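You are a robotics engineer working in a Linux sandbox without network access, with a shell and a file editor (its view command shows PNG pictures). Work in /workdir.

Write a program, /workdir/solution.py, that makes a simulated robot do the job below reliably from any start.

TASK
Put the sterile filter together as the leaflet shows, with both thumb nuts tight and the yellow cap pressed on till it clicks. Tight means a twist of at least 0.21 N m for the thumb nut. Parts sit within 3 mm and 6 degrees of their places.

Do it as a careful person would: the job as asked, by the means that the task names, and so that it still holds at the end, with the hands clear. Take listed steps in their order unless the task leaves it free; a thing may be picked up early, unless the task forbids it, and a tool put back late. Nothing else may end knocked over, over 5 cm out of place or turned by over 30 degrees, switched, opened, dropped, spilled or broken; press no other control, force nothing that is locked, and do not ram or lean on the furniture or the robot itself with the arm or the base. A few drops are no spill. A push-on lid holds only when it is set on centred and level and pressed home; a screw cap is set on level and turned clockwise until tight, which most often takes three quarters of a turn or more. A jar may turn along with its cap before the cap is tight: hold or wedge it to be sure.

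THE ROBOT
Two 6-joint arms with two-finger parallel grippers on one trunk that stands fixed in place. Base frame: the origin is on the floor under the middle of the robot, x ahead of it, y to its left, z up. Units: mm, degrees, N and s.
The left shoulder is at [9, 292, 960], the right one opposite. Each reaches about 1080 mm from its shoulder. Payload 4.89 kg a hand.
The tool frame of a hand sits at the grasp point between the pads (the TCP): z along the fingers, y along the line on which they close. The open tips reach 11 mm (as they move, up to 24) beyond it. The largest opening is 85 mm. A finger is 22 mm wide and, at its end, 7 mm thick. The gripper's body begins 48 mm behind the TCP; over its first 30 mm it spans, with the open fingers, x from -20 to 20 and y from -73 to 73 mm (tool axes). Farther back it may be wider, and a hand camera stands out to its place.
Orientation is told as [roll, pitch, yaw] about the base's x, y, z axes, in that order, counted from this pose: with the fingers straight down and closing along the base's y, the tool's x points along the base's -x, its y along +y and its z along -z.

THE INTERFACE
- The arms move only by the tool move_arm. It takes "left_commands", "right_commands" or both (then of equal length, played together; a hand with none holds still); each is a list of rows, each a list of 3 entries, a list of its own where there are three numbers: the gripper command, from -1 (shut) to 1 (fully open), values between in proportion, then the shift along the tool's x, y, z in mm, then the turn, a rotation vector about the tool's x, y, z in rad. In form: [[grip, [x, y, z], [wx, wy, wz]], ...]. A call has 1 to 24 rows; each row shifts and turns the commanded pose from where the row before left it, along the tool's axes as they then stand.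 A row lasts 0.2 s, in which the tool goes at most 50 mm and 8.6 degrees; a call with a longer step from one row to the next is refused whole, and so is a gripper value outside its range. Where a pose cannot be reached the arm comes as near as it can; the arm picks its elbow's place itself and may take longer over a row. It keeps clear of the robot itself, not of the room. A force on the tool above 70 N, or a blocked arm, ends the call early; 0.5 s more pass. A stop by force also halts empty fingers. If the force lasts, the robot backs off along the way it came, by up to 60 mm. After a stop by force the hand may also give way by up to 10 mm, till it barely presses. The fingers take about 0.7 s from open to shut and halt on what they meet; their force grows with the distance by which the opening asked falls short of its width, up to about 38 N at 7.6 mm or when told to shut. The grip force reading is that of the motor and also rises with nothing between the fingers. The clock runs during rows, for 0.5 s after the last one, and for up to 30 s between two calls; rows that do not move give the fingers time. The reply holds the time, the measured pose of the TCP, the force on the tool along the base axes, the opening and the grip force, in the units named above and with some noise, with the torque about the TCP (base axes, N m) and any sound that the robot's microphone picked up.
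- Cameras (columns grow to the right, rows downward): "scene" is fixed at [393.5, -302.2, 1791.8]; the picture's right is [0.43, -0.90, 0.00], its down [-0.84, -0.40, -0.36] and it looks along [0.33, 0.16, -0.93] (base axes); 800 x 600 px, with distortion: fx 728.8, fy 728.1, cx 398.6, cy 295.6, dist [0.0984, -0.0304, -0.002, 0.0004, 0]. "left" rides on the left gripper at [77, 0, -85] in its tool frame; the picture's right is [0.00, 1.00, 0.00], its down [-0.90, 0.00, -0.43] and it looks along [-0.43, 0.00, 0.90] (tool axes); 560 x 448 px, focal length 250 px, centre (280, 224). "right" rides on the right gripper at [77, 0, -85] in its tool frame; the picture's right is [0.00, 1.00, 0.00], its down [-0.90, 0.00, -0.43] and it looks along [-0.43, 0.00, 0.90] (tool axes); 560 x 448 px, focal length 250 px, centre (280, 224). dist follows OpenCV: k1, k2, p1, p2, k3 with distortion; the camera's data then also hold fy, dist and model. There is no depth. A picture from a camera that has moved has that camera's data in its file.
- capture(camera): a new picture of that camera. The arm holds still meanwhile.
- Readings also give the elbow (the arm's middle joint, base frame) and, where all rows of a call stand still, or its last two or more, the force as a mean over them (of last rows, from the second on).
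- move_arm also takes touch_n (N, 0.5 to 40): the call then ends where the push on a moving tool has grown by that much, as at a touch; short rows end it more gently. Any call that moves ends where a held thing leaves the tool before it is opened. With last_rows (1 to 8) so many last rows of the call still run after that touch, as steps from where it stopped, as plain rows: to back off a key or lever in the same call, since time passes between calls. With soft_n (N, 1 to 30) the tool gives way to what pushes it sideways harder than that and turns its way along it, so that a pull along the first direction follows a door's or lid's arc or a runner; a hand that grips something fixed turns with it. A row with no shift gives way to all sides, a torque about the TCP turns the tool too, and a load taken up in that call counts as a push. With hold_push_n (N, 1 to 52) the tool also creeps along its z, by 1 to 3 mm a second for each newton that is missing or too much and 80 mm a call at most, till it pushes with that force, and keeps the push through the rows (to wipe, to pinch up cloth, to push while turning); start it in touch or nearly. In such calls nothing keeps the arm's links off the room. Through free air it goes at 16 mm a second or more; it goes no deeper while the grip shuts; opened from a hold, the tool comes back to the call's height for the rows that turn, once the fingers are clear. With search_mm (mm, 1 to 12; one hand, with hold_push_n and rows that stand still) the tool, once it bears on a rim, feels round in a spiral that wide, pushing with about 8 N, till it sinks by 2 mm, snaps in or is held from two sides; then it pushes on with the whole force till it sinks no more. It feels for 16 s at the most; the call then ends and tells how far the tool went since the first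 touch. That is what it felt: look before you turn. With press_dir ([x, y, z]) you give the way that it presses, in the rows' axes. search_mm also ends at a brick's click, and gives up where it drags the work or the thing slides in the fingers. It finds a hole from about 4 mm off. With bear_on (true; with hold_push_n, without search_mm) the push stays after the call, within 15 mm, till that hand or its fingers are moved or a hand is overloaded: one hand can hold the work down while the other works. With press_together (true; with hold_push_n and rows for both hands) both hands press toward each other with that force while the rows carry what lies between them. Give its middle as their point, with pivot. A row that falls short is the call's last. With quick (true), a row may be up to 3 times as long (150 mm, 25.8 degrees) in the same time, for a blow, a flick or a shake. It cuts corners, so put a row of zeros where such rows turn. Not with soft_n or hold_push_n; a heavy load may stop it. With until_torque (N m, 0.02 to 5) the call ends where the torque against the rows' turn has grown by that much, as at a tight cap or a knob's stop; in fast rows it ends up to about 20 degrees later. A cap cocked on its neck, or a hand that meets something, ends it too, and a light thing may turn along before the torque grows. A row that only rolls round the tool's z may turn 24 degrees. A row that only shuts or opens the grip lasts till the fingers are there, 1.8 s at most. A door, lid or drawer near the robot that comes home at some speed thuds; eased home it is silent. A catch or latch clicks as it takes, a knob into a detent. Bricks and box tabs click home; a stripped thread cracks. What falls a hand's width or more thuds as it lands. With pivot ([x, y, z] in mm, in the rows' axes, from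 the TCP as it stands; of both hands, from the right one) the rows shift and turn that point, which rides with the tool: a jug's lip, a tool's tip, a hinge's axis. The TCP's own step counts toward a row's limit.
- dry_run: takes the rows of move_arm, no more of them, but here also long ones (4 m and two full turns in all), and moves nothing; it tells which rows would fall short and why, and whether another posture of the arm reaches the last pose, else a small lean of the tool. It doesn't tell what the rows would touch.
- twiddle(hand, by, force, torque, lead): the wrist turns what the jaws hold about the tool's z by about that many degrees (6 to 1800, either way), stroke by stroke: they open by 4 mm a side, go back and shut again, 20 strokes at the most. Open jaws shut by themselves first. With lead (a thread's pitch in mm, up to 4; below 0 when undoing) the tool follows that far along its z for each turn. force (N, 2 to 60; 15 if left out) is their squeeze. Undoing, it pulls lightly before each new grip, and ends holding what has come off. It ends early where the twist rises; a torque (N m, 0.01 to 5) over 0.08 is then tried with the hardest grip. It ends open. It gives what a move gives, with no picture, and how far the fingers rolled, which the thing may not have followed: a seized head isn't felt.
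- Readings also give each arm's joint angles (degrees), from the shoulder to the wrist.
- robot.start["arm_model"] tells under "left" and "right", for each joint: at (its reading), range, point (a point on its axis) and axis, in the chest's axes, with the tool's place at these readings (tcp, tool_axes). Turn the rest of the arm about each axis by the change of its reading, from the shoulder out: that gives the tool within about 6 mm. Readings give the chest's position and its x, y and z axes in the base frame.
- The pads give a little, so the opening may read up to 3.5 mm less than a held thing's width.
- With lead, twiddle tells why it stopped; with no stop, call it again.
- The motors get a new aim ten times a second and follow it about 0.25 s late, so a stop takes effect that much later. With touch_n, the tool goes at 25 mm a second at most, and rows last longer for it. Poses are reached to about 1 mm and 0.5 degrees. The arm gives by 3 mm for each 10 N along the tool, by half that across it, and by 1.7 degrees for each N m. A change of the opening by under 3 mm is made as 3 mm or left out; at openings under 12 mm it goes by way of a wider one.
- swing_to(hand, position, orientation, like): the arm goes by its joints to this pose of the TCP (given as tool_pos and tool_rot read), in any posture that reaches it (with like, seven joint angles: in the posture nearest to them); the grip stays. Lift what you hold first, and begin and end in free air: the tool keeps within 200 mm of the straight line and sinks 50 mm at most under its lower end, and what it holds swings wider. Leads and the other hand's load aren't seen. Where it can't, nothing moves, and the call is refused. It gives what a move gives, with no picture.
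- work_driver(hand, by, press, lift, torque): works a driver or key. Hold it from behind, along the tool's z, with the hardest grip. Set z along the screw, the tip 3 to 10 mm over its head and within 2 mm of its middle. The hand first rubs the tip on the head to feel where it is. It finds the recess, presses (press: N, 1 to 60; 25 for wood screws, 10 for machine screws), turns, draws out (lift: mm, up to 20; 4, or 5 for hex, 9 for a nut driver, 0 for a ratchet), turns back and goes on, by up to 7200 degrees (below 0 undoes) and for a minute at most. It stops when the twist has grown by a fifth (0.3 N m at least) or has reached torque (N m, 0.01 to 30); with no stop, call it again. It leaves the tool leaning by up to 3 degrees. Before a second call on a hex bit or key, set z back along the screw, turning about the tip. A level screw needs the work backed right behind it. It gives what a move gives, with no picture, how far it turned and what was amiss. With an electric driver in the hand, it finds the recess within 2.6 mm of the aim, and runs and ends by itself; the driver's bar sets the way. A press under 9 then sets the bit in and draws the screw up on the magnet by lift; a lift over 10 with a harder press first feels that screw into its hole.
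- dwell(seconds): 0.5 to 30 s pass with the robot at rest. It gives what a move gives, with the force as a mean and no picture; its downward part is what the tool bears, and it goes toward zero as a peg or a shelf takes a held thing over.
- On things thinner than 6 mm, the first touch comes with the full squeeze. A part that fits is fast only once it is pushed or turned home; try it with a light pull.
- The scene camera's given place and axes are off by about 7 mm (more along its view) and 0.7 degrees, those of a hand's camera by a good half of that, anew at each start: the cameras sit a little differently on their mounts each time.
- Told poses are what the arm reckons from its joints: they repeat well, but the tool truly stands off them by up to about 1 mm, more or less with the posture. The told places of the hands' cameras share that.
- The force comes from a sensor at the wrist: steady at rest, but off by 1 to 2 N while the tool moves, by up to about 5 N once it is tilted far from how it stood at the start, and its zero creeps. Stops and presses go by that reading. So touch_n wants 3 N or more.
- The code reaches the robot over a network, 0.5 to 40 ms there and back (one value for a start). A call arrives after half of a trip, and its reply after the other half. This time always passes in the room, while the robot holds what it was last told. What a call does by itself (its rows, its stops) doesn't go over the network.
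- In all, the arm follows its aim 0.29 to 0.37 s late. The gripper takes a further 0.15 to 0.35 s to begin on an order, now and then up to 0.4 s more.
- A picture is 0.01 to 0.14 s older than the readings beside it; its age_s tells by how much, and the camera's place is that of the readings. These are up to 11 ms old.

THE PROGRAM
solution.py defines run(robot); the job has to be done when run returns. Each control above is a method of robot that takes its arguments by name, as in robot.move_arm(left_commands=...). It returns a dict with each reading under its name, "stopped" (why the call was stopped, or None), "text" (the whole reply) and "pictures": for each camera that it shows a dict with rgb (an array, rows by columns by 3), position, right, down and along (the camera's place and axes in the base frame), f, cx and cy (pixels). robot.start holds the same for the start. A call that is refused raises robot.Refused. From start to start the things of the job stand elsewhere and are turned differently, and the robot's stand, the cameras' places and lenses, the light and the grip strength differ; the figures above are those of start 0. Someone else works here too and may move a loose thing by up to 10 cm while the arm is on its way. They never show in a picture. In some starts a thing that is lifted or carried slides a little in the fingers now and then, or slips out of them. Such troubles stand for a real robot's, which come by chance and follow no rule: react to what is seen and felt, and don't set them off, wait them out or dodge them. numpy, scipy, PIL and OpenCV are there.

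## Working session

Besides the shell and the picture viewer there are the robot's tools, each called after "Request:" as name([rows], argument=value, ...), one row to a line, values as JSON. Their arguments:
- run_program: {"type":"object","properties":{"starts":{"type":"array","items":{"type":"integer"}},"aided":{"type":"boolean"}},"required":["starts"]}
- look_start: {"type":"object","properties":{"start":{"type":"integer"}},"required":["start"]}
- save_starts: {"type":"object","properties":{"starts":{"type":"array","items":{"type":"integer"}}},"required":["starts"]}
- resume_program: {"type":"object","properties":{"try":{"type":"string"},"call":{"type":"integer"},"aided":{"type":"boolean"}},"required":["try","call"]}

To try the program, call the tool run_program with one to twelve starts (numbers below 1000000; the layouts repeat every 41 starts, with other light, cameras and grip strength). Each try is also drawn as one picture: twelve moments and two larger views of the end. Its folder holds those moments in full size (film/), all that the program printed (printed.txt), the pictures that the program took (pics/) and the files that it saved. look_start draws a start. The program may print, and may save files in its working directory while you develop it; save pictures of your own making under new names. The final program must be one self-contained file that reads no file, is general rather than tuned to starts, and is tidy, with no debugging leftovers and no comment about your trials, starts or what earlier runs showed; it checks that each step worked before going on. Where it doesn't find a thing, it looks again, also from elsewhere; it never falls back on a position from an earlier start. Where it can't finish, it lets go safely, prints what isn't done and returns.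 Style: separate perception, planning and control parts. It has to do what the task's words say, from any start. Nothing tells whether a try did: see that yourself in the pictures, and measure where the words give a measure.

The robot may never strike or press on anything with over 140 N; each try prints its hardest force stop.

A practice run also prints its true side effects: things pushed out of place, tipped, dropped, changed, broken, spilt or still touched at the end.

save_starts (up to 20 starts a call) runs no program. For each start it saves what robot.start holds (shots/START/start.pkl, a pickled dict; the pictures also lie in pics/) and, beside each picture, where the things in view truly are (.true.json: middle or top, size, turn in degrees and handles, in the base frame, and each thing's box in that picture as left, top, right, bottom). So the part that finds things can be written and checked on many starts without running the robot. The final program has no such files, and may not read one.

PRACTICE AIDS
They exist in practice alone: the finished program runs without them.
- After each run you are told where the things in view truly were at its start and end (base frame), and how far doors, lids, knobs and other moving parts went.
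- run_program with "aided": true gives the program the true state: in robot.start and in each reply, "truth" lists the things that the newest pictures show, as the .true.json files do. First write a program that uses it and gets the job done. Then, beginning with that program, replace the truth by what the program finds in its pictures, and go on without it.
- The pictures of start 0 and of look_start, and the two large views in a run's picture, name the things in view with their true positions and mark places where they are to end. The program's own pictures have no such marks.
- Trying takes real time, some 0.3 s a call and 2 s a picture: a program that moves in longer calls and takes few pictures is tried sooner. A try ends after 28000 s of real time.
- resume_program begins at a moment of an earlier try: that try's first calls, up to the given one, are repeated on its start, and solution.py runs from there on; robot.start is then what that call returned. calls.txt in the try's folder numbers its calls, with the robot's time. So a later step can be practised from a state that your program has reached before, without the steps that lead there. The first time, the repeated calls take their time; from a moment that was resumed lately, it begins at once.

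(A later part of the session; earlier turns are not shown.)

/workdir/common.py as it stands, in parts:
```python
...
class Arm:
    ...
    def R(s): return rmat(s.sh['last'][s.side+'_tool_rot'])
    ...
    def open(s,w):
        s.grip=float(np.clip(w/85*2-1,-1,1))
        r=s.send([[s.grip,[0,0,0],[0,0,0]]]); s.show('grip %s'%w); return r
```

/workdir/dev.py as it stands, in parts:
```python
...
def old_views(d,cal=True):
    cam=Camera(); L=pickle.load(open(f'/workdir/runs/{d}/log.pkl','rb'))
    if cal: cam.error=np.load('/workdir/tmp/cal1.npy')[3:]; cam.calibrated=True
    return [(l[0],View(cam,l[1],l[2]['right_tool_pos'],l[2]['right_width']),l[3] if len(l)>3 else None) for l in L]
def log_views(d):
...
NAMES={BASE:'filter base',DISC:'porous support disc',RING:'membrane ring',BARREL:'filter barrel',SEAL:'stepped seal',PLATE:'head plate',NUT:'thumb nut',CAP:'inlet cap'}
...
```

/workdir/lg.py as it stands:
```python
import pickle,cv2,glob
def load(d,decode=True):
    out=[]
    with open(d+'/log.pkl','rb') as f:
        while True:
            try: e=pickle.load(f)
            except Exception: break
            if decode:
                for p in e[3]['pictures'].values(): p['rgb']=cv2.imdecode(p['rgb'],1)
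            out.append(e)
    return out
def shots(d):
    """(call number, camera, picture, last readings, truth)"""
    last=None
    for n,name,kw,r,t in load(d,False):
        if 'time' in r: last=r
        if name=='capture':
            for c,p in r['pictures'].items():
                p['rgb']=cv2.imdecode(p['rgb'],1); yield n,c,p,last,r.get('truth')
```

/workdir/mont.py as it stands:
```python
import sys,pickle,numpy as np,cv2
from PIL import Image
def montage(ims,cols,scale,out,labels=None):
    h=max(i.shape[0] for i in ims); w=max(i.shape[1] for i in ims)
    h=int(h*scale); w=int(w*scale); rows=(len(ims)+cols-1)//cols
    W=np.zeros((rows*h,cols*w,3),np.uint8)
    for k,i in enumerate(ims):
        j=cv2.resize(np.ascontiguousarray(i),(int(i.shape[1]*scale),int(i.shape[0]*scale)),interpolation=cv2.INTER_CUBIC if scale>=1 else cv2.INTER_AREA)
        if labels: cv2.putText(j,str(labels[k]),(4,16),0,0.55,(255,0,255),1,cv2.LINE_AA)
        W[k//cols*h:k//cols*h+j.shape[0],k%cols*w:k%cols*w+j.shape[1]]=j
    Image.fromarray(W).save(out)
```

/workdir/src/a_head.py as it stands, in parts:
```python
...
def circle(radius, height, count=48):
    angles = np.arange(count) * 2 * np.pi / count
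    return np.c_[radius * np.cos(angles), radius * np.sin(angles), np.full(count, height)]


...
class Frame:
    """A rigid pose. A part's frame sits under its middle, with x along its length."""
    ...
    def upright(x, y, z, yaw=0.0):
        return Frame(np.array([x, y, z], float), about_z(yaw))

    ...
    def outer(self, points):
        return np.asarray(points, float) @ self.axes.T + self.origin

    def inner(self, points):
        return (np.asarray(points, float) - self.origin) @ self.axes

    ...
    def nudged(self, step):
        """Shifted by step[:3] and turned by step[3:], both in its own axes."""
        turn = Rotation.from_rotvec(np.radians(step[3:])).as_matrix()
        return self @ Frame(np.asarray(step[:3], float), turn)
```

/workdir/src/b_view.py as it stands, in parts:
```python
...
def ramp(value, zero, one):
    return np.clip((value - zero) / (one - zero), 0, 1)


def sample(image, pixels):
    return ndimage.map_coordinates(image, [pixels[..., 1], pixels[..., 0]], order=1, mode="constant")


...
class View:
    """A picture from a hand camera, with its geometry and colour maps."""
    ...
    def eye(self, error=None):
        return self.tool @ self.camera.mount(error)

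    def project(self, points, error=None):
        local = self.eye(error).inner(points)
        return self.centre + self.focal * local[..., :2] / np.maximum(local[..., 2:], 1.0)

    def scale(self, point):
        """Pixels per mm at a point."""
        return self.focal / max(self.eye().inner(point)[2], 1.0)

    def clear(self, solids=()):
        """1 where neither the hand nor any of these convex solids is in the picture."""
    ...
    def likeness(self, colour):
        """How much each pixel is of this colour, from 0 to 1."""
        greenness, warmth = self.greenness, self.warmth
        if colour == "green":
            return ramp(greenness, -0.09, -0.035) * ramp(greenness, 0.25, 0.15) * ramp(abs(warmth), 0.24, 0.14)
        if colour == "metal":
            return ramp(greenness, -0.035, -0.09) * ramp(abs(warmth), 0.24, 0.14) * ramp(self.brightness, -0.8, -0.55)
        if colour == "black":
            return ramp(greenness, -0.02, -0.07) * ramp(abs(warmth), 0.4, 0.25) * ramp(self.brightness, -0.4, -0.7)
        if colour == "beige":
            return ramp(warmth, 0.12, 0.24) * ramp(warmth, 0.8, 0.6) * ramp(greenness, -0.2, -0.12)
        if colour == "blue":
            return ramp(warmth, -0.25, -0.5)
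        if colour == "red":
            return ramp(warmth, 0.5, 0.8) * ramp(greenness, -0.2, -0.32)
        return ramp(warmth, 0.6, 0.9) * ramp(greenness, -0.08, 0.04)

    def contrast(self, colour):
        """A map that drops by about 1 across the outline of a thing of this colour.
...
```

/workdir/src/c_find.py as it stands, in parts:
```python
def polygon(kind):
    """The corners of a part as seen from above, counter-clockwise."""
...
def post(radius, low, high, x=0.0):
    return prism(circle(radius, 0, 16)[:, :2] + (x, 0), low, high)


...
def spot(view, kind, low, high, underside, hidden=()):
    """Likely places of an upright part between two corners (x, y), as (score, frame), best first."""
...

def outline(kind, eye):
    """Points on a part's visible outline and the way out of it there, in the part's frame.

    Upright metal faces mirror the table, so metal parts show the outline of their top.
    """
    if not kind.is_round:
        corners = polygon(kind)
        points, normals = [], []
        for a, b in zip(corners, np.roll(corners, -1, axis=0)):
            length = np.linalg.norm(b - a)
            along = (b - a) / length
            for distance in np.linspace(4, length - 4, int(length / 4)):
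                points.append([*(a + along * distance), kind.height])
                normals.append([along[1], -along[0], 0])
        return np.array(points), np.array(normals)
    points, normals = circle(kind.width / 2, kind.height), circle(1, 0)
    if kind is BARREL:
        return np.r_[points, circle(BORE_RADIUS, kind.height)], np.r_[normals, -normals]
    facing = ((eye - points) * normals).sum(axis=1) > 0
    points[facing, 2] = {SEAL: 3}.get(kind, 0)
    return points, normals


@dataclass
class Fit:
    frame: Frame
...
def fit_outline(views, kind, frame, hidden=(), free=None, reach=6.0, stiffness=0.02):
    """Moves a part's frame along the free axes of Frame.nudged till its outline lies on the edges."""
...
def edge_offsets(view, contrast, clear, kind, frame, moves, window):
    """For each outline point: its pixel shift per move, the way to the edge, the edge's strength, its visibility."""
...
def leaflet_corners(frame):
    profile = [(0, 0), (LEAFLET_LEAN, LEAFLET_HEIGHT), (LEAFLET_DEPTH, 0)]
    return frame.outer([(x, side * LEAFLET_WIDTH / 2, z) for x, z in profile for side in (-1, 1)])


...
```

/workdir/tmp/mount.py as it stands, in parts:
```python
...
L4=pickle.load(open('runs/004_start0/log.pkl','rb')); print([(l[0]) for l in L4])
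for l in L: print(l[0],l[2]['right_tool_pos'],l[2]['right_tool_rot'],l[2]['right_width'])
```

View /workdir/tmp/m.png

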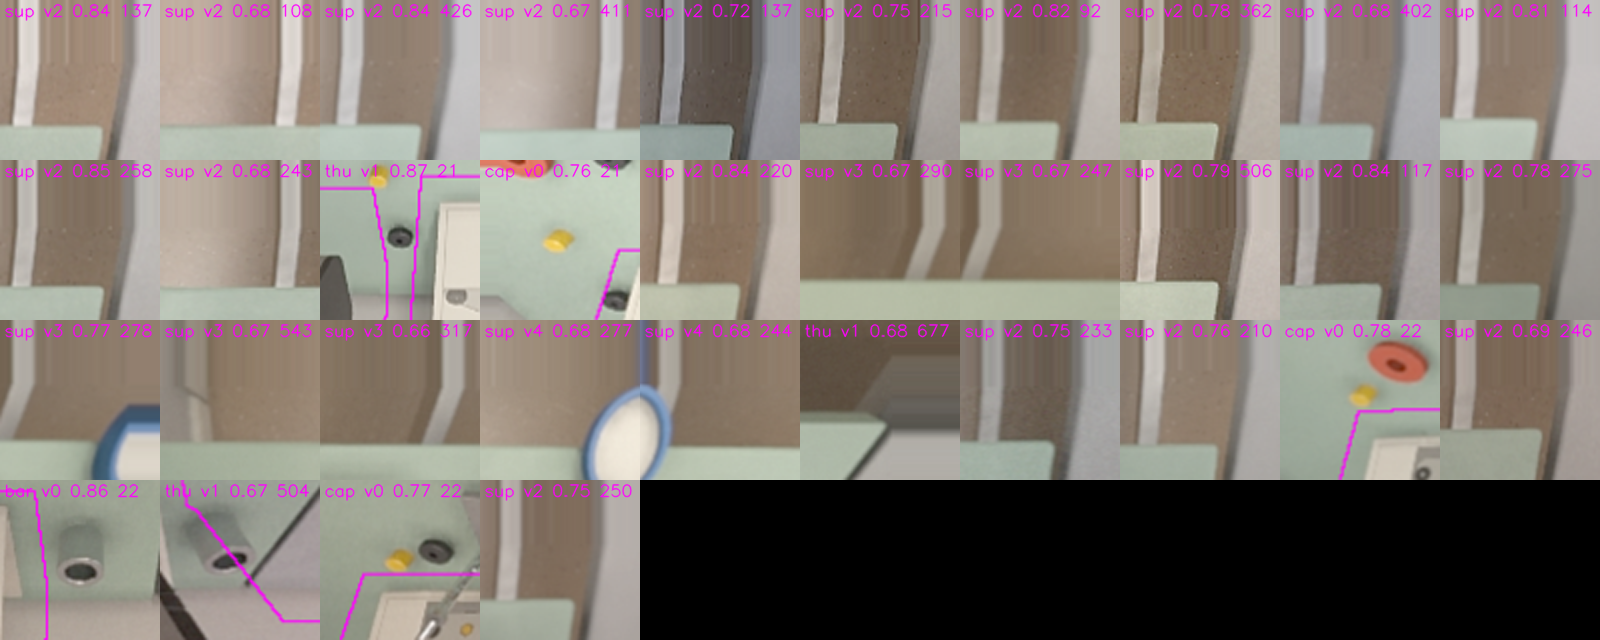

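```bash
cd /workdir && python3 - <<'E'
s=open('src/b_view.py').read()
s=s.replace("return ramp(warmth, -0.25, -0.5)","return ramp(warmth, -0.12, -0.3)")
s=s.replace("""            return ramp(warmth, 0.12, 0.24) * ramp(warmth, 0.8, 0.6) * ramp(greenness, -0.2, -0.12)
""","""            return (ramp(warmth, 0.12, 0.24) * ramp(warmth, 0.8, 0.6) * ramp(greenness, -0.2, -0.12)
                    * ramp(self.brightness, -0.7, -0.4))
""")
open('src/b_view.py','w').write(s)
E
cat >> dev.py <<'E'
def draw(v,kind,frame,size=120,z=4,hidden=()):
    pts,_=outline(kind,frame.inner(v.eye().origin)); uv=v.project(frame.outer(pts)); c=((uv.min(0)+uv.max(0))/2).round()
    M=np.array([[z,0,size*z/2-c[0]*z],[0,z,size*z/2-c[1]*z]],float); im=cv2.warpAffine((255*(v.rgb/255.)**0.7).astype(np.uint8),M,(int(size*z),int(size*z)),flags=cv2.INTER_CUBIC)
    ok=sample(v.clear(hidden),uv)>.99
    for p,o in zip(uv,ok): cv2.circle(im,tuple((M@[*p,1]).round().astype(int)),1,(255,0,255) if o else (0,255,255),-1)
    return im
E
cat > tmp/t4.py <<'E'
exec(open('/workdir/dev.py').read())
V=old_views('006_start0'); Z=np.load('tmp/cal1.npy'); print(Z); z0=Z[2]-40
L=Frame.upright(939-96,-160,z0); B=Frame.upright(748,-195,z0,-94)
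def hid(top): return [leaflet_corners(L),B.outer(post(32,12,top))]+[B.outer(post(8,12,147,x)) for x in (-60,60)]
for n,v,_ in V:
    if n.startswith('base'):
        f=fit_outline([v],BASE,B.nudged([2,-2,0,0,0,1]),hid(43)); print(n,f.frame.origin[:2],'%.2f %.2f %.2f'%(f.frame.yaw,f.support,f.visible),f.doubt)
    if n.startswith('plate'):
        f=fit_outline([v],PLATE,Frame.upright(616,-143,z0,-89)); print(n,f.frame.origin[:2],'%.2f %.2f %.2f'%(f.frame.yaw,f.support,f.visible),f.doubt)
ims=[];lab=[]
for d in ('007_start0','008_start0'):
  for n,v,T in old_views(d):
    k=[k for k in NAMES if n.startswith(NAMES[k])][0]
    if n.endswith(('above','between','gripped')) and k is not SEAL:
        c=spot(v,k,v.tool.origin[:2]-30,v.tool.origin[:2]+30,z0)
        if not c: print(n,'none'); continue
        f=fit_outline([v],k,c[0][1]); print(n,'%.2f'%c[0][0],c[0][1].origin[:2],f.frame.origin[:2],'%.2f %.2f %.2f'%(f.frame.yaw,f.support,f.visible),f.doubt,v.tool.inner(f.frame.origin))
        if not n.endswith('between'): ims.append(draw(v,k,f.frame,*( (150,2.2) if k.width>40 else (75,4.4)))); lab.append(n)
montage(ims,4,1,'tmp/m.png',lab)
E
python3 tmp/t4.py
```

```text
[ 748.76 -195.54  780.23   -1.03   -2.72   -1.98    0.      0.06   -0.04]
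base 925 0 [ 749.04 -195.58] -94.55 1.00 0.71 [0.24 0.14 0.16]
base 925 -45 [ 749.21 -195.72] -94.55 1.00 0.75 [0.2  0.14 0.17]
base 925 -90 [ 748.88 -195.93] -94.61 0.98 0.95 [0.16 0.13 0.14]
base 925 -135 [ 748.73 -195.78] -94.74 0.98 0.79 [0.18 0.14 0.16]
base 925 -160 [ 748.14 -195.4 ] -94.53 0.98 0.74 [0.23 0.14 0.17]
base 925 45 [ 748.84 -194.72] -94.68 1.00 0.79 [0.16 0.14 0.15]
base 925 90 [ 748.8  -195.09] -94.65 0.98 0.95 [0.17 0.13 0.15]
base 925 135 [ 748.4  -195.21] -94.83 0.99 0.76 [0.21 0.14 0.17]
base 925 160 [ 747.83 -195.45] -94.66 0.98 0.73 [0.24 0.13 0.16]
base 1010 135 [ 748.56 -195.32] -94.70 0.99 0.76 [0.27 0.17 0.21]
base 1010 45 [ 748.78 -195.56] -94.73 0.99 0.85 [0.22 0.17 0.2 ]
base 1010 -45 [ 748.85 -195.64] -94.56 1.00 0.77 [0.27 0.17 0.21]
base 1010 -135 [ 748.67 -195.29] -94.77 0.98 0.87 [0.22 0.17 0.19]
base [77, 0, 925] [0, 0, 0] [ 748.65 -195.5 ] -94.58 0.98 0.89 [0.18 0.1  0.11]
base [77, 60, 925] [0, 0, 0] [ 748.74 -195.73] -94.64 0.99 0.91 [0.17 0.1  0.11]
base [77, -60, 925] [0, 0, 0] [ 748.71 -195.16] -94.63 0.98 0.92 [0.18 0.1  0.11]
base [-40, 0, 930] [0, -20, 0] [ 749.25 -195.81] -94.53 1.00 0.65 [0.23 0.17 0.2 ]
base [0, 70, 940] [-20, 0, 0] [ 749.21 -195.85] -94.58 1.00 0.76 [0.19 0.15 0.17]
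base [0, -70, 940] [20, 0, 0] [ 748.91 -194.7 ] -94.63 1.00 0.78 [0.2  0.15 0.16]
base [-70, 0, 915] [0, 0, 0] [ 748.38 -195.58] -94.47 0.89 0.65 [0.24 0.19 0.22]
base [-75, 0, 830] [0, -35, 0] [ 736.55 -194.61] -93.18 0.51 0.68 [0.25 0.26 0.33]
base [-75, 0, 930] [0, -20, 0] [ 744.48 -195.18] -95.08 0.88 0.63 [0.23 0.22 0.27]
plate 0 [ 613.83 -141.01] -88.45 1.00 1.00 [0.15 0.1  0.15]
plate 45 [ 613.83 -141.68] -88.48 1.00 1.00 [0.15 0.09 0.15]
plate 90 [ 614.04 -141.73] -88.46 1.00 1.00 [0.15 0.09 0.14]
plate -45 [ 614.   -141.41] -88.46 1.00 1.00 [0.15 0.09 0.15]
plate -90 [ 614.13 -141.38] -88.48 1.00 1.00 [0.15 0.09 0.14]
porous support disc above 0.96 [779.1  36.6] [776.74  36.5 ] 0.00 0.98 1.00 [0.18 0.16] [ 0.15  0.04 70.18]
porous support disc between 0.88 [781.2  36.8] [777.05  36.58] 0.00 0.69 1.00 [0.16 0.13] [ 0.11 -0.18 25.27]
porous support disc gripped 0.84 [779.2  36.9] [777.13  36.84] 0.00 0.59 0.71 [0.16 0.21] [ 0.03 -0.01 25.47]
membrane ring above 0.69 [633.7  67.4] [631.64  66.94] 0.00 0.98 1.00 [0.19 0.15] [-0.16 -0.72 67.07]
membrane ring between 0.63 [633.6  66. ] [631.49  66.62] 0.00 0.96 1.00 [0.17 0.13] [ 0.05  0.53 21.78]
membrane ring gripped 0.64 [633.5  66. ] [631.57  66.18] 0.00 0.91 0.73 [0.17 0.22] [-0.02  0.27 21.97]
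filter barrel above 0.98 [760.2 166.6] [761.16 167.27] 0.00 0.70 1.00 [0.1 0.1] [ 0.83  0.68 84.88]
filter barrel between 0.98 [760.8 168. ] [760.85 167.17] 0.00 0.68 1.00 [0.09 0.09] [-0.28  1.23 49.17]
filter barrel gripped 1.00 [760.8 166.1] [760.86 166.13] 0.00 0.59 0.79 [0.09 0.14] [-0.29  0.07 49.27]
head plate above 0.97 [ 613.8 -142.1] [ 614.36 -141.17] 91.49 1.00 1.00 [0.13 0.08 0.12] [-0.2  -0.14 65.88]
head plate between 0.95 [ 613.1 -142.5] [ 614.38 -141.52] 91.45 1.00 1.00 [0.09 0.06 0.09] [-0.05  0.23 20.57]
head plate gripped 0.95 [ 613.  -142.4] [ 614.22 -141.47] 91.52 1.00 0.79 [0.09 0.07 0.1 ] [-0.11  0.16 20.67]
thumb nut above 0.99 [ 697.7 -428.9] [ 696.15 -427.28] 0.00 0.35 1.00 [0.23 0.29] [-0.79  0.3  73.67]
thumb nut between 0.86 [ 699.8 -431.7] [ 697.89 -430.32] 0.00 0.42 1.00 [0.18 0.18] [-3.21  0.56 28.19]
thumb nut gripped 0.92 [ 697.7 -431.6] [ 697.65 -430.59] 0.00 0.50 0.62 [0.29 0.23] [-3.45  0.25 28.09]
thumb nut above 0.98 [ 717.6 -351.7] [ 717.53 -351.39] 0.00 0.42 1.00 [0.22 0.26] [-2.4   1.08 73.57]
thumb nut between 0.87 [ 719.8 -353.1] [ 717.95 -352.61] 0.00 0.46 1.00 [0.17 0.19] [-4.1   0.14 28.08]
thumb nut gripped 0.95 [ 719.7 -352.8] [ 718.19 -352.7 ] 0.00 0.50 0.62 [0.29 0.23] [-4.86  0.23 28.03]
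inlet cap above 0.96 [ 797.8 -432.3] [ 796.09 -431.29] 0.00 0.56 1.00 [0.2  0.22] [ 0.73  0.71 73.47]
inlet cap between 0.88 [ 798.7 -434.4] [ 796.49 -432.2 ] 0.00 0.52 1.00 [0.16 0.17] [ 0.23  0.02 29.67]
inlet cap gripped 0.79 [ 794.7 -430.3] [ 794.77 -431.29] 0.00 0.35 0.54 [0.34 0.31] [ 1.8  -1.07 29.68]
```

View /workdir/tmp/m.png

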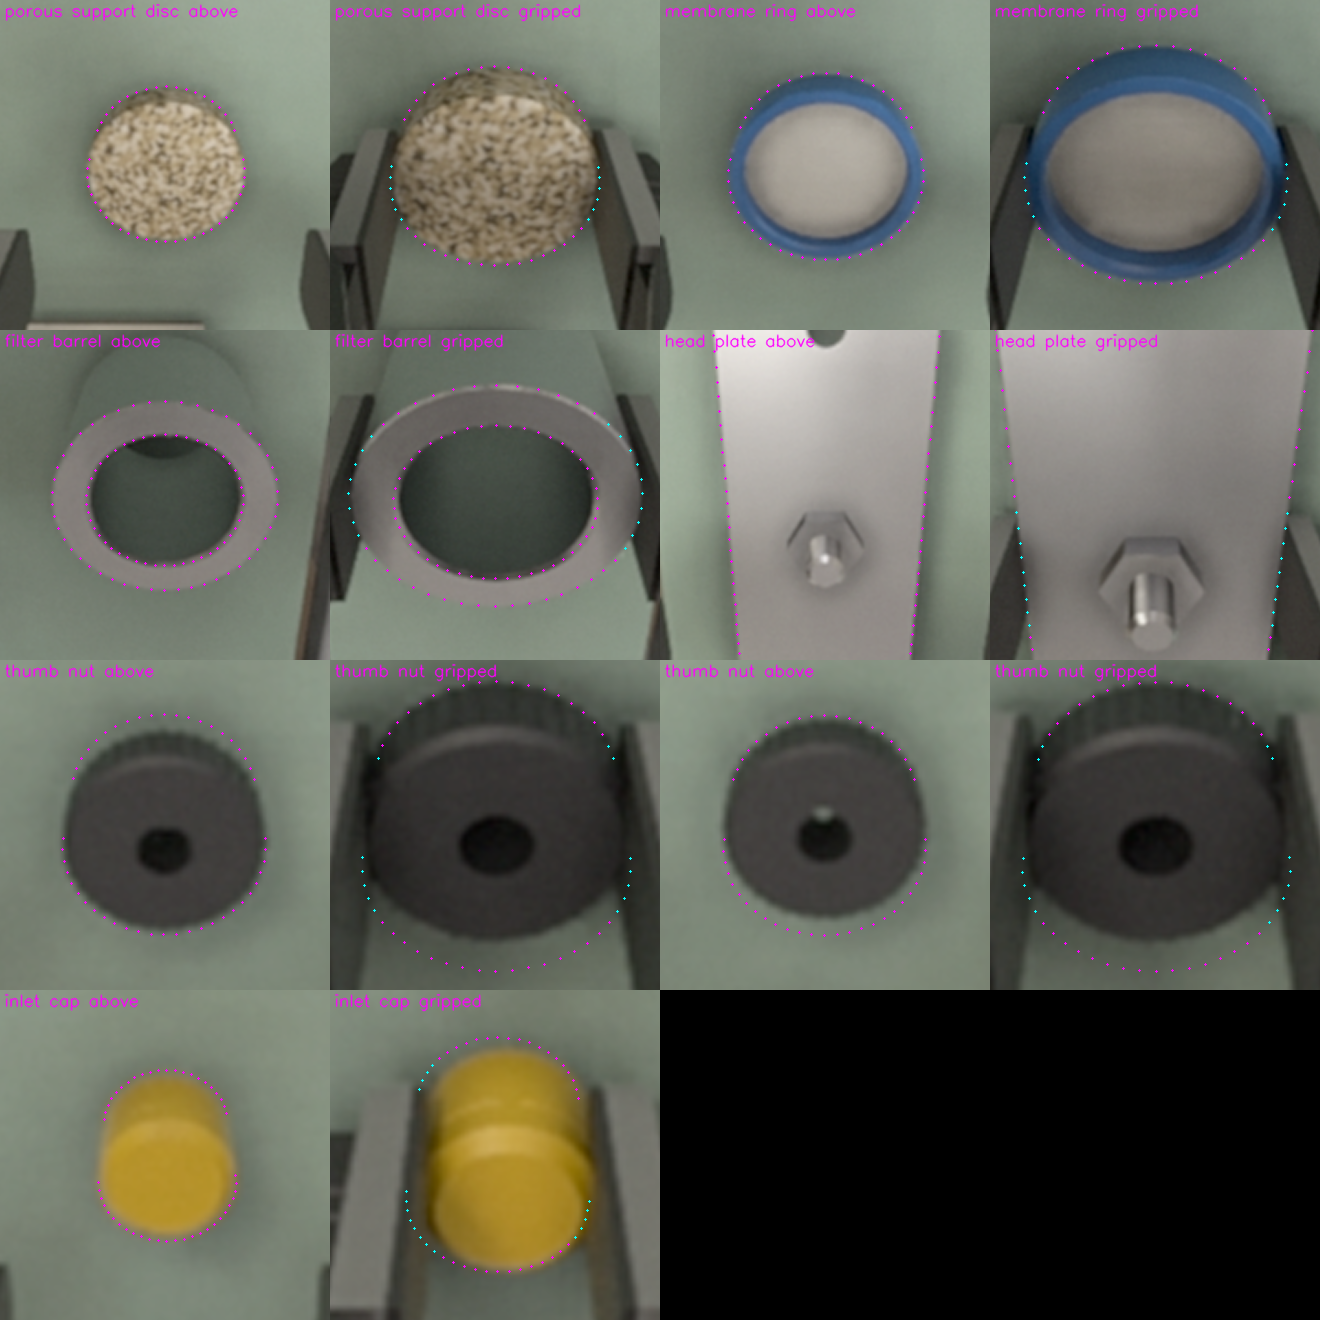

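```bash
cd /workdir && python3 - <<'E'
s=open('src/c_find.py').read()
a=s.index("def outline(kind, eye):"); b=s.index("@dataclass\nclass Fit")
s=s[:a]+'''# The rims that make a part's outline, as (inset from its footprint, height): the top one, and the
# lower one that shows on the near side or, of the barrel, the bore. The edges are rounded.
RIMS = {BASE: [(0.0, 11.5)], PLATE: [(0.0, 9.6)], BARREL: [(0.0, 55), (8.5, 55)], DISC: [(0, 14), (0, 0)],
        RING: [(0, 14), (0, 0)], SEAL: [(0, 14), (0, 3)], NUT: [(0, 16), (0, 6)], CAP: [(0.3, 17.5), (0.3, 0.5)]}


def outline(kind, eye):
    """Points on a part's outline and the way out of it there, in the part's frame.

    Upright metal faces mirror the table, so metal parts show only the outline of their top.
    """
    if kind.is_round:
        normals = circle(1, 0)
        edge = normals * kind.width / 2
    else:
        corners = np.c_[polygon(kind), np.zeros(len(polygon(kind)))]
        edge, normals = [], []
        for a, b in zip(corners, np.roll(corners, -1, axis=0)):
            length = np.linalg.norm(b - a)
            for share in np.linspace(4, length - 4, int(length / 4)) / length:
                edge.append(a + (b - a) * share)
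                normals.append(np.cross(b - a, UP) / length)
        edge, normals = np.array(edge), np.array(normals)
    rims = [edge - inset * normals + height * UP for inset, height in RIMS[kind]]
    if kind is BARREL:
        return np.concatenate(rims), np.r_[normals, -normals]
    near_side = ((eye - edge) * normals).sum(axis=1, keepdims=True) > 0
    return np.where(near_side, rims[-1], rims[0]), normals


'''+s[b:]
open('src/c_find.py','w').write(s)
E
cat >> dev.py <<'E'
def fit_dims(kind,groups,iters=10):
    """groups: list of [frame, [(view,hidden)...]]; frames and RIMS are fitted together"""
    free=(0,1) if kind.is_round else (0,1,5); moves=np.eye(6)[list(free)]; nf=len(free)
    D=np.array(RIMS[kind],float); D0=D.copy(); nd=D.size
    lay=[[(v,cv2.GaussianBlur(v.contrast(kind.colour),(0,0),0.7),v.clear(h)) for v,h in g[1]] for g in groups]
    for it in range(iters):
        win=3 if it<3 else 1.5; A=[];b=[];w=[]
        for gi,g in enumerate(groups):
            for l in lay[gi]:
                v=l[0]; RIMS[kind]=D; sl,off,wt,seen=edge_offsets(*l,kind,g[0],moves,win); e=g[0].inner(v.eye().origin)
                p,n=outline(kind,e); px=v.project(g[0].outer(p)); al=v.project(g[0].outer(p+0.1*np.cross(UP,n)))-px; al/=np.linalg.norm(al,axis=1,keepdims=True); out=al[:,::-1]*(-1,1)
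                J=np.zeros((len(p),nd+nf*len(groups))); J[:,nd+gi*nf:nd+gi*nf+nf]=sl
                for j in range(nd):
                    E=D.copy(); E.flat[j]+=0.1; RIMS[kind]=E; J[:,j]=((v.project(g[0].outer(outline(kind,e)[0]))-px)*out).sum(1)/0.1
                A.append(J); b.append(off); w.append(wt/(1+(2*off/win)**2))
        A,b,w=map(np.concatenate,(A,b,w)); N=A.T@(A*w[:,None]); N+=np.eye(len(N))*0.3; x=np.linalg.solve(N,A.T@(w*b))*1.3
        D+=x[:nd].reshape(D.shape)
        for gi,g in enumerate(groups): g[0]=g[0].nudged(x[nd+gi*nf:nd+gi*nf+nf]@moves)
    RIMS[kind]=D; print(kind.name,sum(len(g[1]) for g in groups),D.round(2).tolist(),'+-',np.sqrt(np.diag(np.linalg.inv(N)))[:nd]*0.3,'rms %.2f'%np.sqrt((w*b*b).sum()/w.sum()),groups[0][0].origin)
E
cat > tmp/t5.py <<'E'
exec(open('/workdir/dev.py').read())
V=[v for n,v,_ in old_views('006_start0') if not n.startswith('hand')]+[v for n,v,_ in old_views('004_start0') if n not in('s','leaf')]
V7=old_views('007_start0')+old_views('008_start0'); z0=740.2
L=Frame.upright(939-96,-160,z0); B=Frame.upright(748.76,-195.54,z0,-94.62)
hid=[leaflet_corners(L),B.outer(post(32,12,43))]+[B.outer(post(8,12,147,x)) for x in (-60,60)]
P={BASE:B,PLATE:Frame.upright(614,-141.4,z0,-88.47),DISC:Frame.upright(777,36.6,z0),RING:Frame.upright(631.5,66.8,z0),BARREL:Frame.upright(761,167.2,z0),NUT:Frame.upright(716,-349,z0),CAP:Frame.upright(796,-432,z0),SEAL:Frame.upright(944,-441,z0)}
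for k,f in P.items():
    vs=V+[v for n,v,_ in V7 if n.startswith(NAMES[k]) and n.endswith(('above','between'))]
    vs=[v for v in vs if v.scale(f.origin)>0.7 and v.scale(f.origin)<4 and (k is not BASE or np.hypot(*(v.eye().origin-f.origin)[:2])<110)]
    fs=[(v,fit_outline([v],k,f,hid,reach=3)) for v in vs]; vs=[v for v,q in fs if q.visible>0.6 and q.support>0.3 and np.linalg.norm(q.frame.origin-f.origin)<2.5]
    g=[[f,[(v,hid) for v in vs]]]; fit_dims(k,g)
    fs=[fit_outline([v],k,f,hid) for v in vs]; print('   err',np.array([np.linalg.norm(q.frame.origin-g[0][0].origin) for q in fs]).round(1),'sup',np.percentile([q.support for q in fs],[0,50]))
E
python3 tmp/t5.py
```

```text
Traceback (most recent call last):
  File "/workdir/tmp/t5.py", line 2, in <module>
    V=[v for n,v,_ in old_views('006_start0') if not n.startswith('hand')]+[v for n,v,_ in old_views('004_start0') if n not in('s','leaf')]
                                                                                           ~~~~~~~~~^^^^^^^^^^^^^^
  File "<string>", line 10, in old_views
KeyError: 'right_tool_pos'
```

```bash
cd /workdir && python3 - <<'E'
import pickle
L=pickle.load(open('runs/004_start0/log.pkl','rb')); print([type(x) for x in L[0]],L[0][2].keys())
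E
python3 - <<'E'
s=open('/workdir/dev.py').read()
s=s.replace("    return [(l[0],View(cam,l[1],l[2]","""    for l in L:
        if 'right_tool_pos' not in l[2]:
            p=l[1]; R=np.array([p['right'],p['down'],p['along']]).T@CAMERA_AXES.T; l[2]['right_tool_pos']=p['position']-R@CAMERA_PLACE; l[2]['right_width']=85
    return [(l[0],View(cam,l[1],l[2]""")
open('/workdir/dev.py','w').write(s)
E
sed -i "s/+\[v for n,v,_ in old_views('004_start0') if n not in('s','leaf')\]/+[v for n,v,_ in old_views('004_start0')[8:16]]/" tmp/t5.py; python3 tmp/t5.py
```

```text
[<class 'str'>, <class 'dict'>, <class 'dict'>] dict_keys(['stopped', 'text', 'taken', 'truth'])
base 16 [[0.02, 14.13]] +- [0.01 0.04] rms 0.17 [ 748.72 -195.45  740.2 ]
   err [0.2 0.2 0.3 0.3 0.2 0.6 0.1 0.1 0.5 0.1 0.3 0.2 0.3 0.  0.3 0.2] sup [0.98 0.99]
head plate 29 [[-0.44, 9.37]] +- [0.01 0.01] rms 0.24 [ 614.06 -141.48  740.2 ]
   err [0.2 0.3 0.1 0.2 0.5 0.4 0.2 0.2 0.3 0.1 0.1 0.2 0.6 0.1 0.3 0.5 0.1 0.2 0.3 0.3 0.5 0.5 0.4 0.3 0.2 0.5 1.1 0.3 0.7] sup [0.97 1.  ]
support disc 15 [[0.24, 13.68], [0.72, 0.91]] +- [0.03 0.05 0.03 0.06] rms 0.17 [776.36  36.58 740.2 ]
   err [0.  0.4 0.5 0.5 0.3 0.1 0.4 0.2 0.3 0.4 0.3 0.2 0.4 0.1 0.1] sup [1. 1.]
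membrane ring 7 [[0.18, 14.06], [0.96, 0.6]] +- [0.04 0.06 0.05 0.12] rms 0.24 [631.11  66.8  740.2 ]
   err [0.3 0.7 0.6 0.8 0.6 0.2 0.3] sup [1. 1.]
barrel 2 [[-0.17, 53.93], [9.15, 53.24]] +- [0.04 0.11 0.03 0.11] rms 0.19 [761.8  167.28 740.2 ]
   err [0.1 0. ] sup [1. 1.]
thumb nut 24 [[-0.05, 14.51], [-0.14, 6.44]] +- [0.02 0.04 0.02 0.06] rms 0.23 [ 716.32 -349.5   740.2 ]
   err [0.2 0.  0.2 0.2 0.4 0.1 0.3 0.2 0.1 0.2 0.4 0.1 0.4 0.4 0.1 0.2 0.8 0.5 0.4 0.6 0.2 0.1 0.2 0.1] sup [0.71 1.  ]
cap 21 [[0.66, 16.28], [0.48, 0.48]] +- [0.02 0.03 0.02 0.04] rms 0.25 [ 796.25 -431.99  740.2 ]
   err [0.3 0.7 0.5 0.9 0.4 0.5 0.2 0.  0.4 0.5 0.2 1.7 0.4 0.4 0.5 0.3 1.  0.4 0.3 0.2 0.1] sup [1. 1.]
seal 5 [[0.52, 12.92], [1.38, 2.82]] +- [0.06 0.07 0.07 0.08] rms 0.16 [ 944.39 -441.54  740.2 ]
   err [0.4 0.8 0.5 0.1 0.1] sup [1. 1.]
```

```bash
cd /workdir && ls runs/008_start0; grep -n -i "stop [a-z]\{2,\} \|snap\|twid" runs/008_start0/printed.txt | grep -v "stop None \[\]" | cut -c1-420 | head -30; sed -n 1,60p e5.py | cut -c1-220 | grep -n -i "twiddle\|until\|hold_push"
```

```text
calls.txt
film
film.png
log.pkl
pics
printed.txt
solution.py
1:grip 68 t 223.5 pos [749.6, -194.4, 883.4] rot [-0.1, -1.8, -94.8] F [1.4, -0.4, -0.2] T [0.06, 0.2, -0.01] w 68.4 0.0 stop None ['hardest press of base, trunk or arm so far: 40 N']
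2:go [ 749.6 -194.4  923.4] t 224.4 pos [749.4, -194.7, 922.8] rot [0.0, -1.8, -94.8] F [1.2, -0.2, -0.3] T [0.02, 0.18, -0.02] w 68.4 0.0 stop None ['hardest press of base, trunk or arm so far: 40 N']
4:go [ 749.4 -194.7  960. ] t 225.3 pos [749.8, -194.7, 960.2] rot [0.0, -1.7, -94.8] F [0.5, -0.4, -1.0] T [0.06, 0.07, -0.02] w 68.4 0.0 stop None ['hardest press of base, trunk or arm so far: 40 N']
5:go [ 700. -350.  960.] t 226.9 pos [699.5, -350.0, 960.3] rot [0.1, 0.3, -59.9] F [0.9, -0.2, -0.3] T [0.03, 0.14, 0.0] w 68.4 0.0 stop None ['hardest press of base, trunk or arm so far: 40 N']
6:go [ 696.  -427.   960.3] t 227.9 pos [696.9, -427.3, 961.0] rot [0.0, -0.3, -59.9] F [1.1, 0.3, 0.9] T [-0.05, 0.18, -0.01] w 68.4 0.1 stop None ['hardest press of base, trunk or arm so far: 40 N']
7:grip 46 t 229.3 pos [696.4, -426.9, 960.7] rot [-0.1, -0.3, -60.0] F [0.9, 0.2, 0.0] T [-0.03, 0.14, 0.0] w 46.4 0.1 stop None ['hardest press of base, trunk or arm so far: 40 N']
8:go [ 696.  -427.   813.4] t 231.0 pos [695.7, -426.9, 813.9] rot [-0.1, 0.1, -60.0] F [0.0, -0.3, 0.3] T [0.06, 0.0, 0.0] w 46.4 0.1 stop None ['hardest press of base, trunk or arm so far: 40 N']
9:go [ 696.  -427.   768.4] t 232.0 pos [695.7, -426.7, 767.8] rot [-0.1, 0.3, -60.0] F [0.7, -0.7, -0.1] T [0.12, 0.09, 0.0] w 46.4 0.1 stop None ['hardest press of base, trunk or arm so far: 40 N']
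10:go [ 696.  -427.   768.4] t 232.9 pos [695.5, -426.8, 768.6] rot [-0.1, -0.3, -60.0] F [0.4, -0.9, -0.6] T [0.14, 0.05, 0.0] w 46.4 0.1 stop None ['hardest press of base, trunk or arm so far: 40 N']
11:go [ 696.  -427.   768.4] t 233.7 pos [696.7, -427.2, 768.5] rot [0.4, 0.2, -60.0] F [1.1, -0.4, 0.1] T [0.05, 0.15, 0.0] w 46.4 0.1 stop None ['hardest press of base, trunk or arm so far: 40 N']
12:go [ 696.  -427.   768.4] t 234.5 pos [695.8, -427.7, 768.4] rot [-0.1, -0.3, -60.0] F [0.5, -0.1, 0.5] T [0.01, 0.07, 0.0] w 46.4 0.1 stop None ['hardest press of base, trunk or arm so far: 40 N']
13:grip 24 t 236.4 pos [695.7, -427.6, 768.3] rot [-0.1, -0.3, -60.0] F [0.9, -0.1, 0.5] T [0.03, 0.13, 0.01] w 29.6 21.6 stop None ['hardest press of base, trunk or arm so far: 40 N']
15:go [ 696.  -427.   828.4] t 237.5 pos [695.9, -426.3, 828.2] rot [-0.1, -0.3, -60.0] F [1.4, -0.7, -1.1] T [0.1, 0.2, -0.01] w 29.6 22.1 stop None ['hardest press of base, trunk or arm so far: 40 N']
17:go [ 695.9 -426.3  960. ] t 238.7 pos [696.7, -426.9, 960.3] rot [-0.1, -0.3, -60.0] F [1.5, -0.3, -0.3] T [0.03, 0.19, -0.02] w 29.6 21.9 stop None ['hardest press of base, trunk or arm so far: 40 N']
18:go [ 744.1 -255.4  960. ] t 240.9 pos [743.3, -255.3, 959.9] rot [0.1, 0.2, -0.1] F [0.3, -0.7, -0.4] T [0.1, 0.02, -0.01] w 29.6 22.1 stop None ['hardest press of base, trunk or arm so far: 40 N']
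19:go [ 744.1 -255.4  919.4] t 241.8 pos [744.5, -256.1, 919.2] rot [-0.1, 0.0, -0.1] F [1.2, 0.3, -0.4] T [-0.04, 0.15, 0.01] w 29.6 22.0 stop None ['hardest press of base, trunk or arm so far: 40 N']
20:go [ 744.1 -255.4  919.4] t 242.6 pos [744.3, -255.3, 920.1] rot [-0.2, 0.0, -0.1] F [1.1, 0.4, 0.0] T [-0.05, 0.15, 0.0] w 29.6 21.9 stop None ['hardest press of base, trunk or arm so far: 40 N']
21:go [ 744.1 -255.4  919.4] t 243.4 pos [744.1, -255.2, 918.8] rot [0.3, 0.2, 0.4] F [1.1, -0.5, -0.8] T [0.08, 0.15, 0.0] w 29.6 21.4 stop None ['hardest press of base, trunk or arm so far: 40 N']
22:go [ 744.1 -255.4  919.4] t 244.3 pos [744.0, -255.3, 919.8] rot [-0.2, 0.0, -0.1] F [1.1, -0.1, -1.1] T [0.01, 0.15, 0.0] w 29.6 21.7 stop None ['hardest press of base, trunk or arm so far: 40 N']
24:touch t 247.3 pos [744.5, -255.4, 908.8] rot [-0.2, 0.0, -0.1] F [1.1, -0.4, -0.4] T [0.07, 0.2, 0.01] w 29.3 21.1 stop stopped in row 12 (right hand): the force on the tool changed by as much as was asked; the commanded pose now lies on the row's line, as far along as the tool got ['hardest press of base, trunk or arm so far: 40 N']
27:twiddle {'by': 720, 'lead': 1.25, 'torque': 0.3} t 300.2 pos [744.3, -255.3, 907.9] rot [-0.7, -0.4, 0.4] F [1.4, 0.7, 0.2] T [-0.1, 0.2, 0.0] w 44.1 0.0 stop None ['hardest press of base, trunk or arm so far: 40 N', 'fingers rolled: 720.0', 'strokes: 6']
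30:twiddle {'by': 720, 'lead': 1.25, 'torque': 0.3} t 354.4 pos [744.3, -255.2, 906.3] rot [-0.7, -0.5, 0.4] F [1.0, 0.0, -0.2] T [0.01, 0.14, 0.0] w 44.1 0.1 stop None ['hardest press of base, trunk or arm so far: 40 N', 'fingers rolled: 720.0', 'strokes: 6']
33:twiddle {'by': 720, 'lead': 1.25, 'torque': 0.3} t 408.2 pos [743.8, -255.5, 904.2] rot [-0.5, -0.5, 0.6] F [0.7, -0.6, 0.6] T [0.1, 0.1, 0.0] w 44.1 0.1 stop None ['hardest press of base, trunk or arm so far: 40 N', 'fingers rolled: 720.0', 'strokes: 6']
36:twiddle {'by': 720, 'lead': 1.25, 'torque': 0.3} t 421.7 pos [743.7, -255.6, 904.2] rot [-0.3, -0.9, -25.4] F [0.6, -0.2, 0.5] T [0.03, 0.08, 0.0] w 44.1 0.1 stop the twist at the wrist rose to the torque asked for ['hardest press of base, trunk or arm so far: 40 N', 'fingers rolled: 19.0', 'strokes: 2', 'stopped: the twist at the wrist rose to the torque asked for']
39:grip 42 t 423.2 pos [743.7, -255.6, 904.2] rot [-0.3, -0.9, -25.4] F [0.5, 0.0, 0.5] T [0.02, 0.07, 0.0] w 41.0 0.0 stop None ['hardest press of base, trunk or arm so far: 40 N']
40:go [ 743.7 -255.6  944.2] t 424.0 pos [743.6, -255.6, 944.5] rot [-0.3, -1.0, -25.4] F [0.9, 0.6, -0.2] T [-0.09, 0.12, -0.02] w 41.0 0.0 stop None ['hardest press of base, trunk or arm so far: 40 N']
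42:go [ 743.6 -255.6  960. ] t 424.9 pos [743.4, -255.3, 959.7] rot [-0.3, -1.0, -25.4] F [1.5, -0.9, -0.5] T [0.13, 0.21, -0.02] w 41.0 0.1 stop None ['hardest press of base, trunk or arm so far: 40 N']
43:go [ 700. -350.  960.] t 426.5 pos [700.4, -349.8, 960.0] rot [0.1, 0.1, -60.3] F [0.6, 1.3, 0.0] T [-0.17, 0.09, 0.0] w 41.0 0.1 stop None ['hardest press of base, trunk or arm so far: 40 N']
44:go [ 716. -349.  960.] t 427.3 pos [715.7, -348.6, 960.3] rot [0.0, 0.0, -59.7] F [0.1, 0.0, -0.4] T [0.01, -0.01, 0.01] w 41.0 0.1 stop None ['hardest press of base, trunk or arm so far: 40 N']
45:grip 46 t 428.6 pos [715.8, -348.7, 960.0] rot [0.0, 0.0, -59.7] F [0.4, 0.4, -0.2] T [-0.06, 0.05, 0.01] w 46.0 0.0 stop None ['hardest press of base, trunk or arm so far: 40 N']
```

```bash
cd /workdir && grep -n "torque grew\|snap" runs/008_start0/printed.txt | sed "s/'hardest press[^']*',\?//" | cut -c1-330 | head; grep -n -i "twiddle\|until\|hold_push" e5.py | cut -c1-260
```

```text
105:turn t 545.7 pos [753.8, -135.4, 896.3] rot [0.1, 0.1, 18.7] F [1.9, 0.1, -2.8] T [0.07, 0.01, -0.2] w 28.9 35.7 stop stopped in row 11 (right hand): the torque grew by the amount asked; the commanded pose is now the measured one []
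135:push 12 t 576.6 pos [749.0, -195.2, 909.2] rot [0.3, -0.1, -59.7] F [-1.2, -0.8, 12.3] T [-0.02, 0.23, 0.0] w 20.1 18.4 stop None ['heard: snap', ]
```

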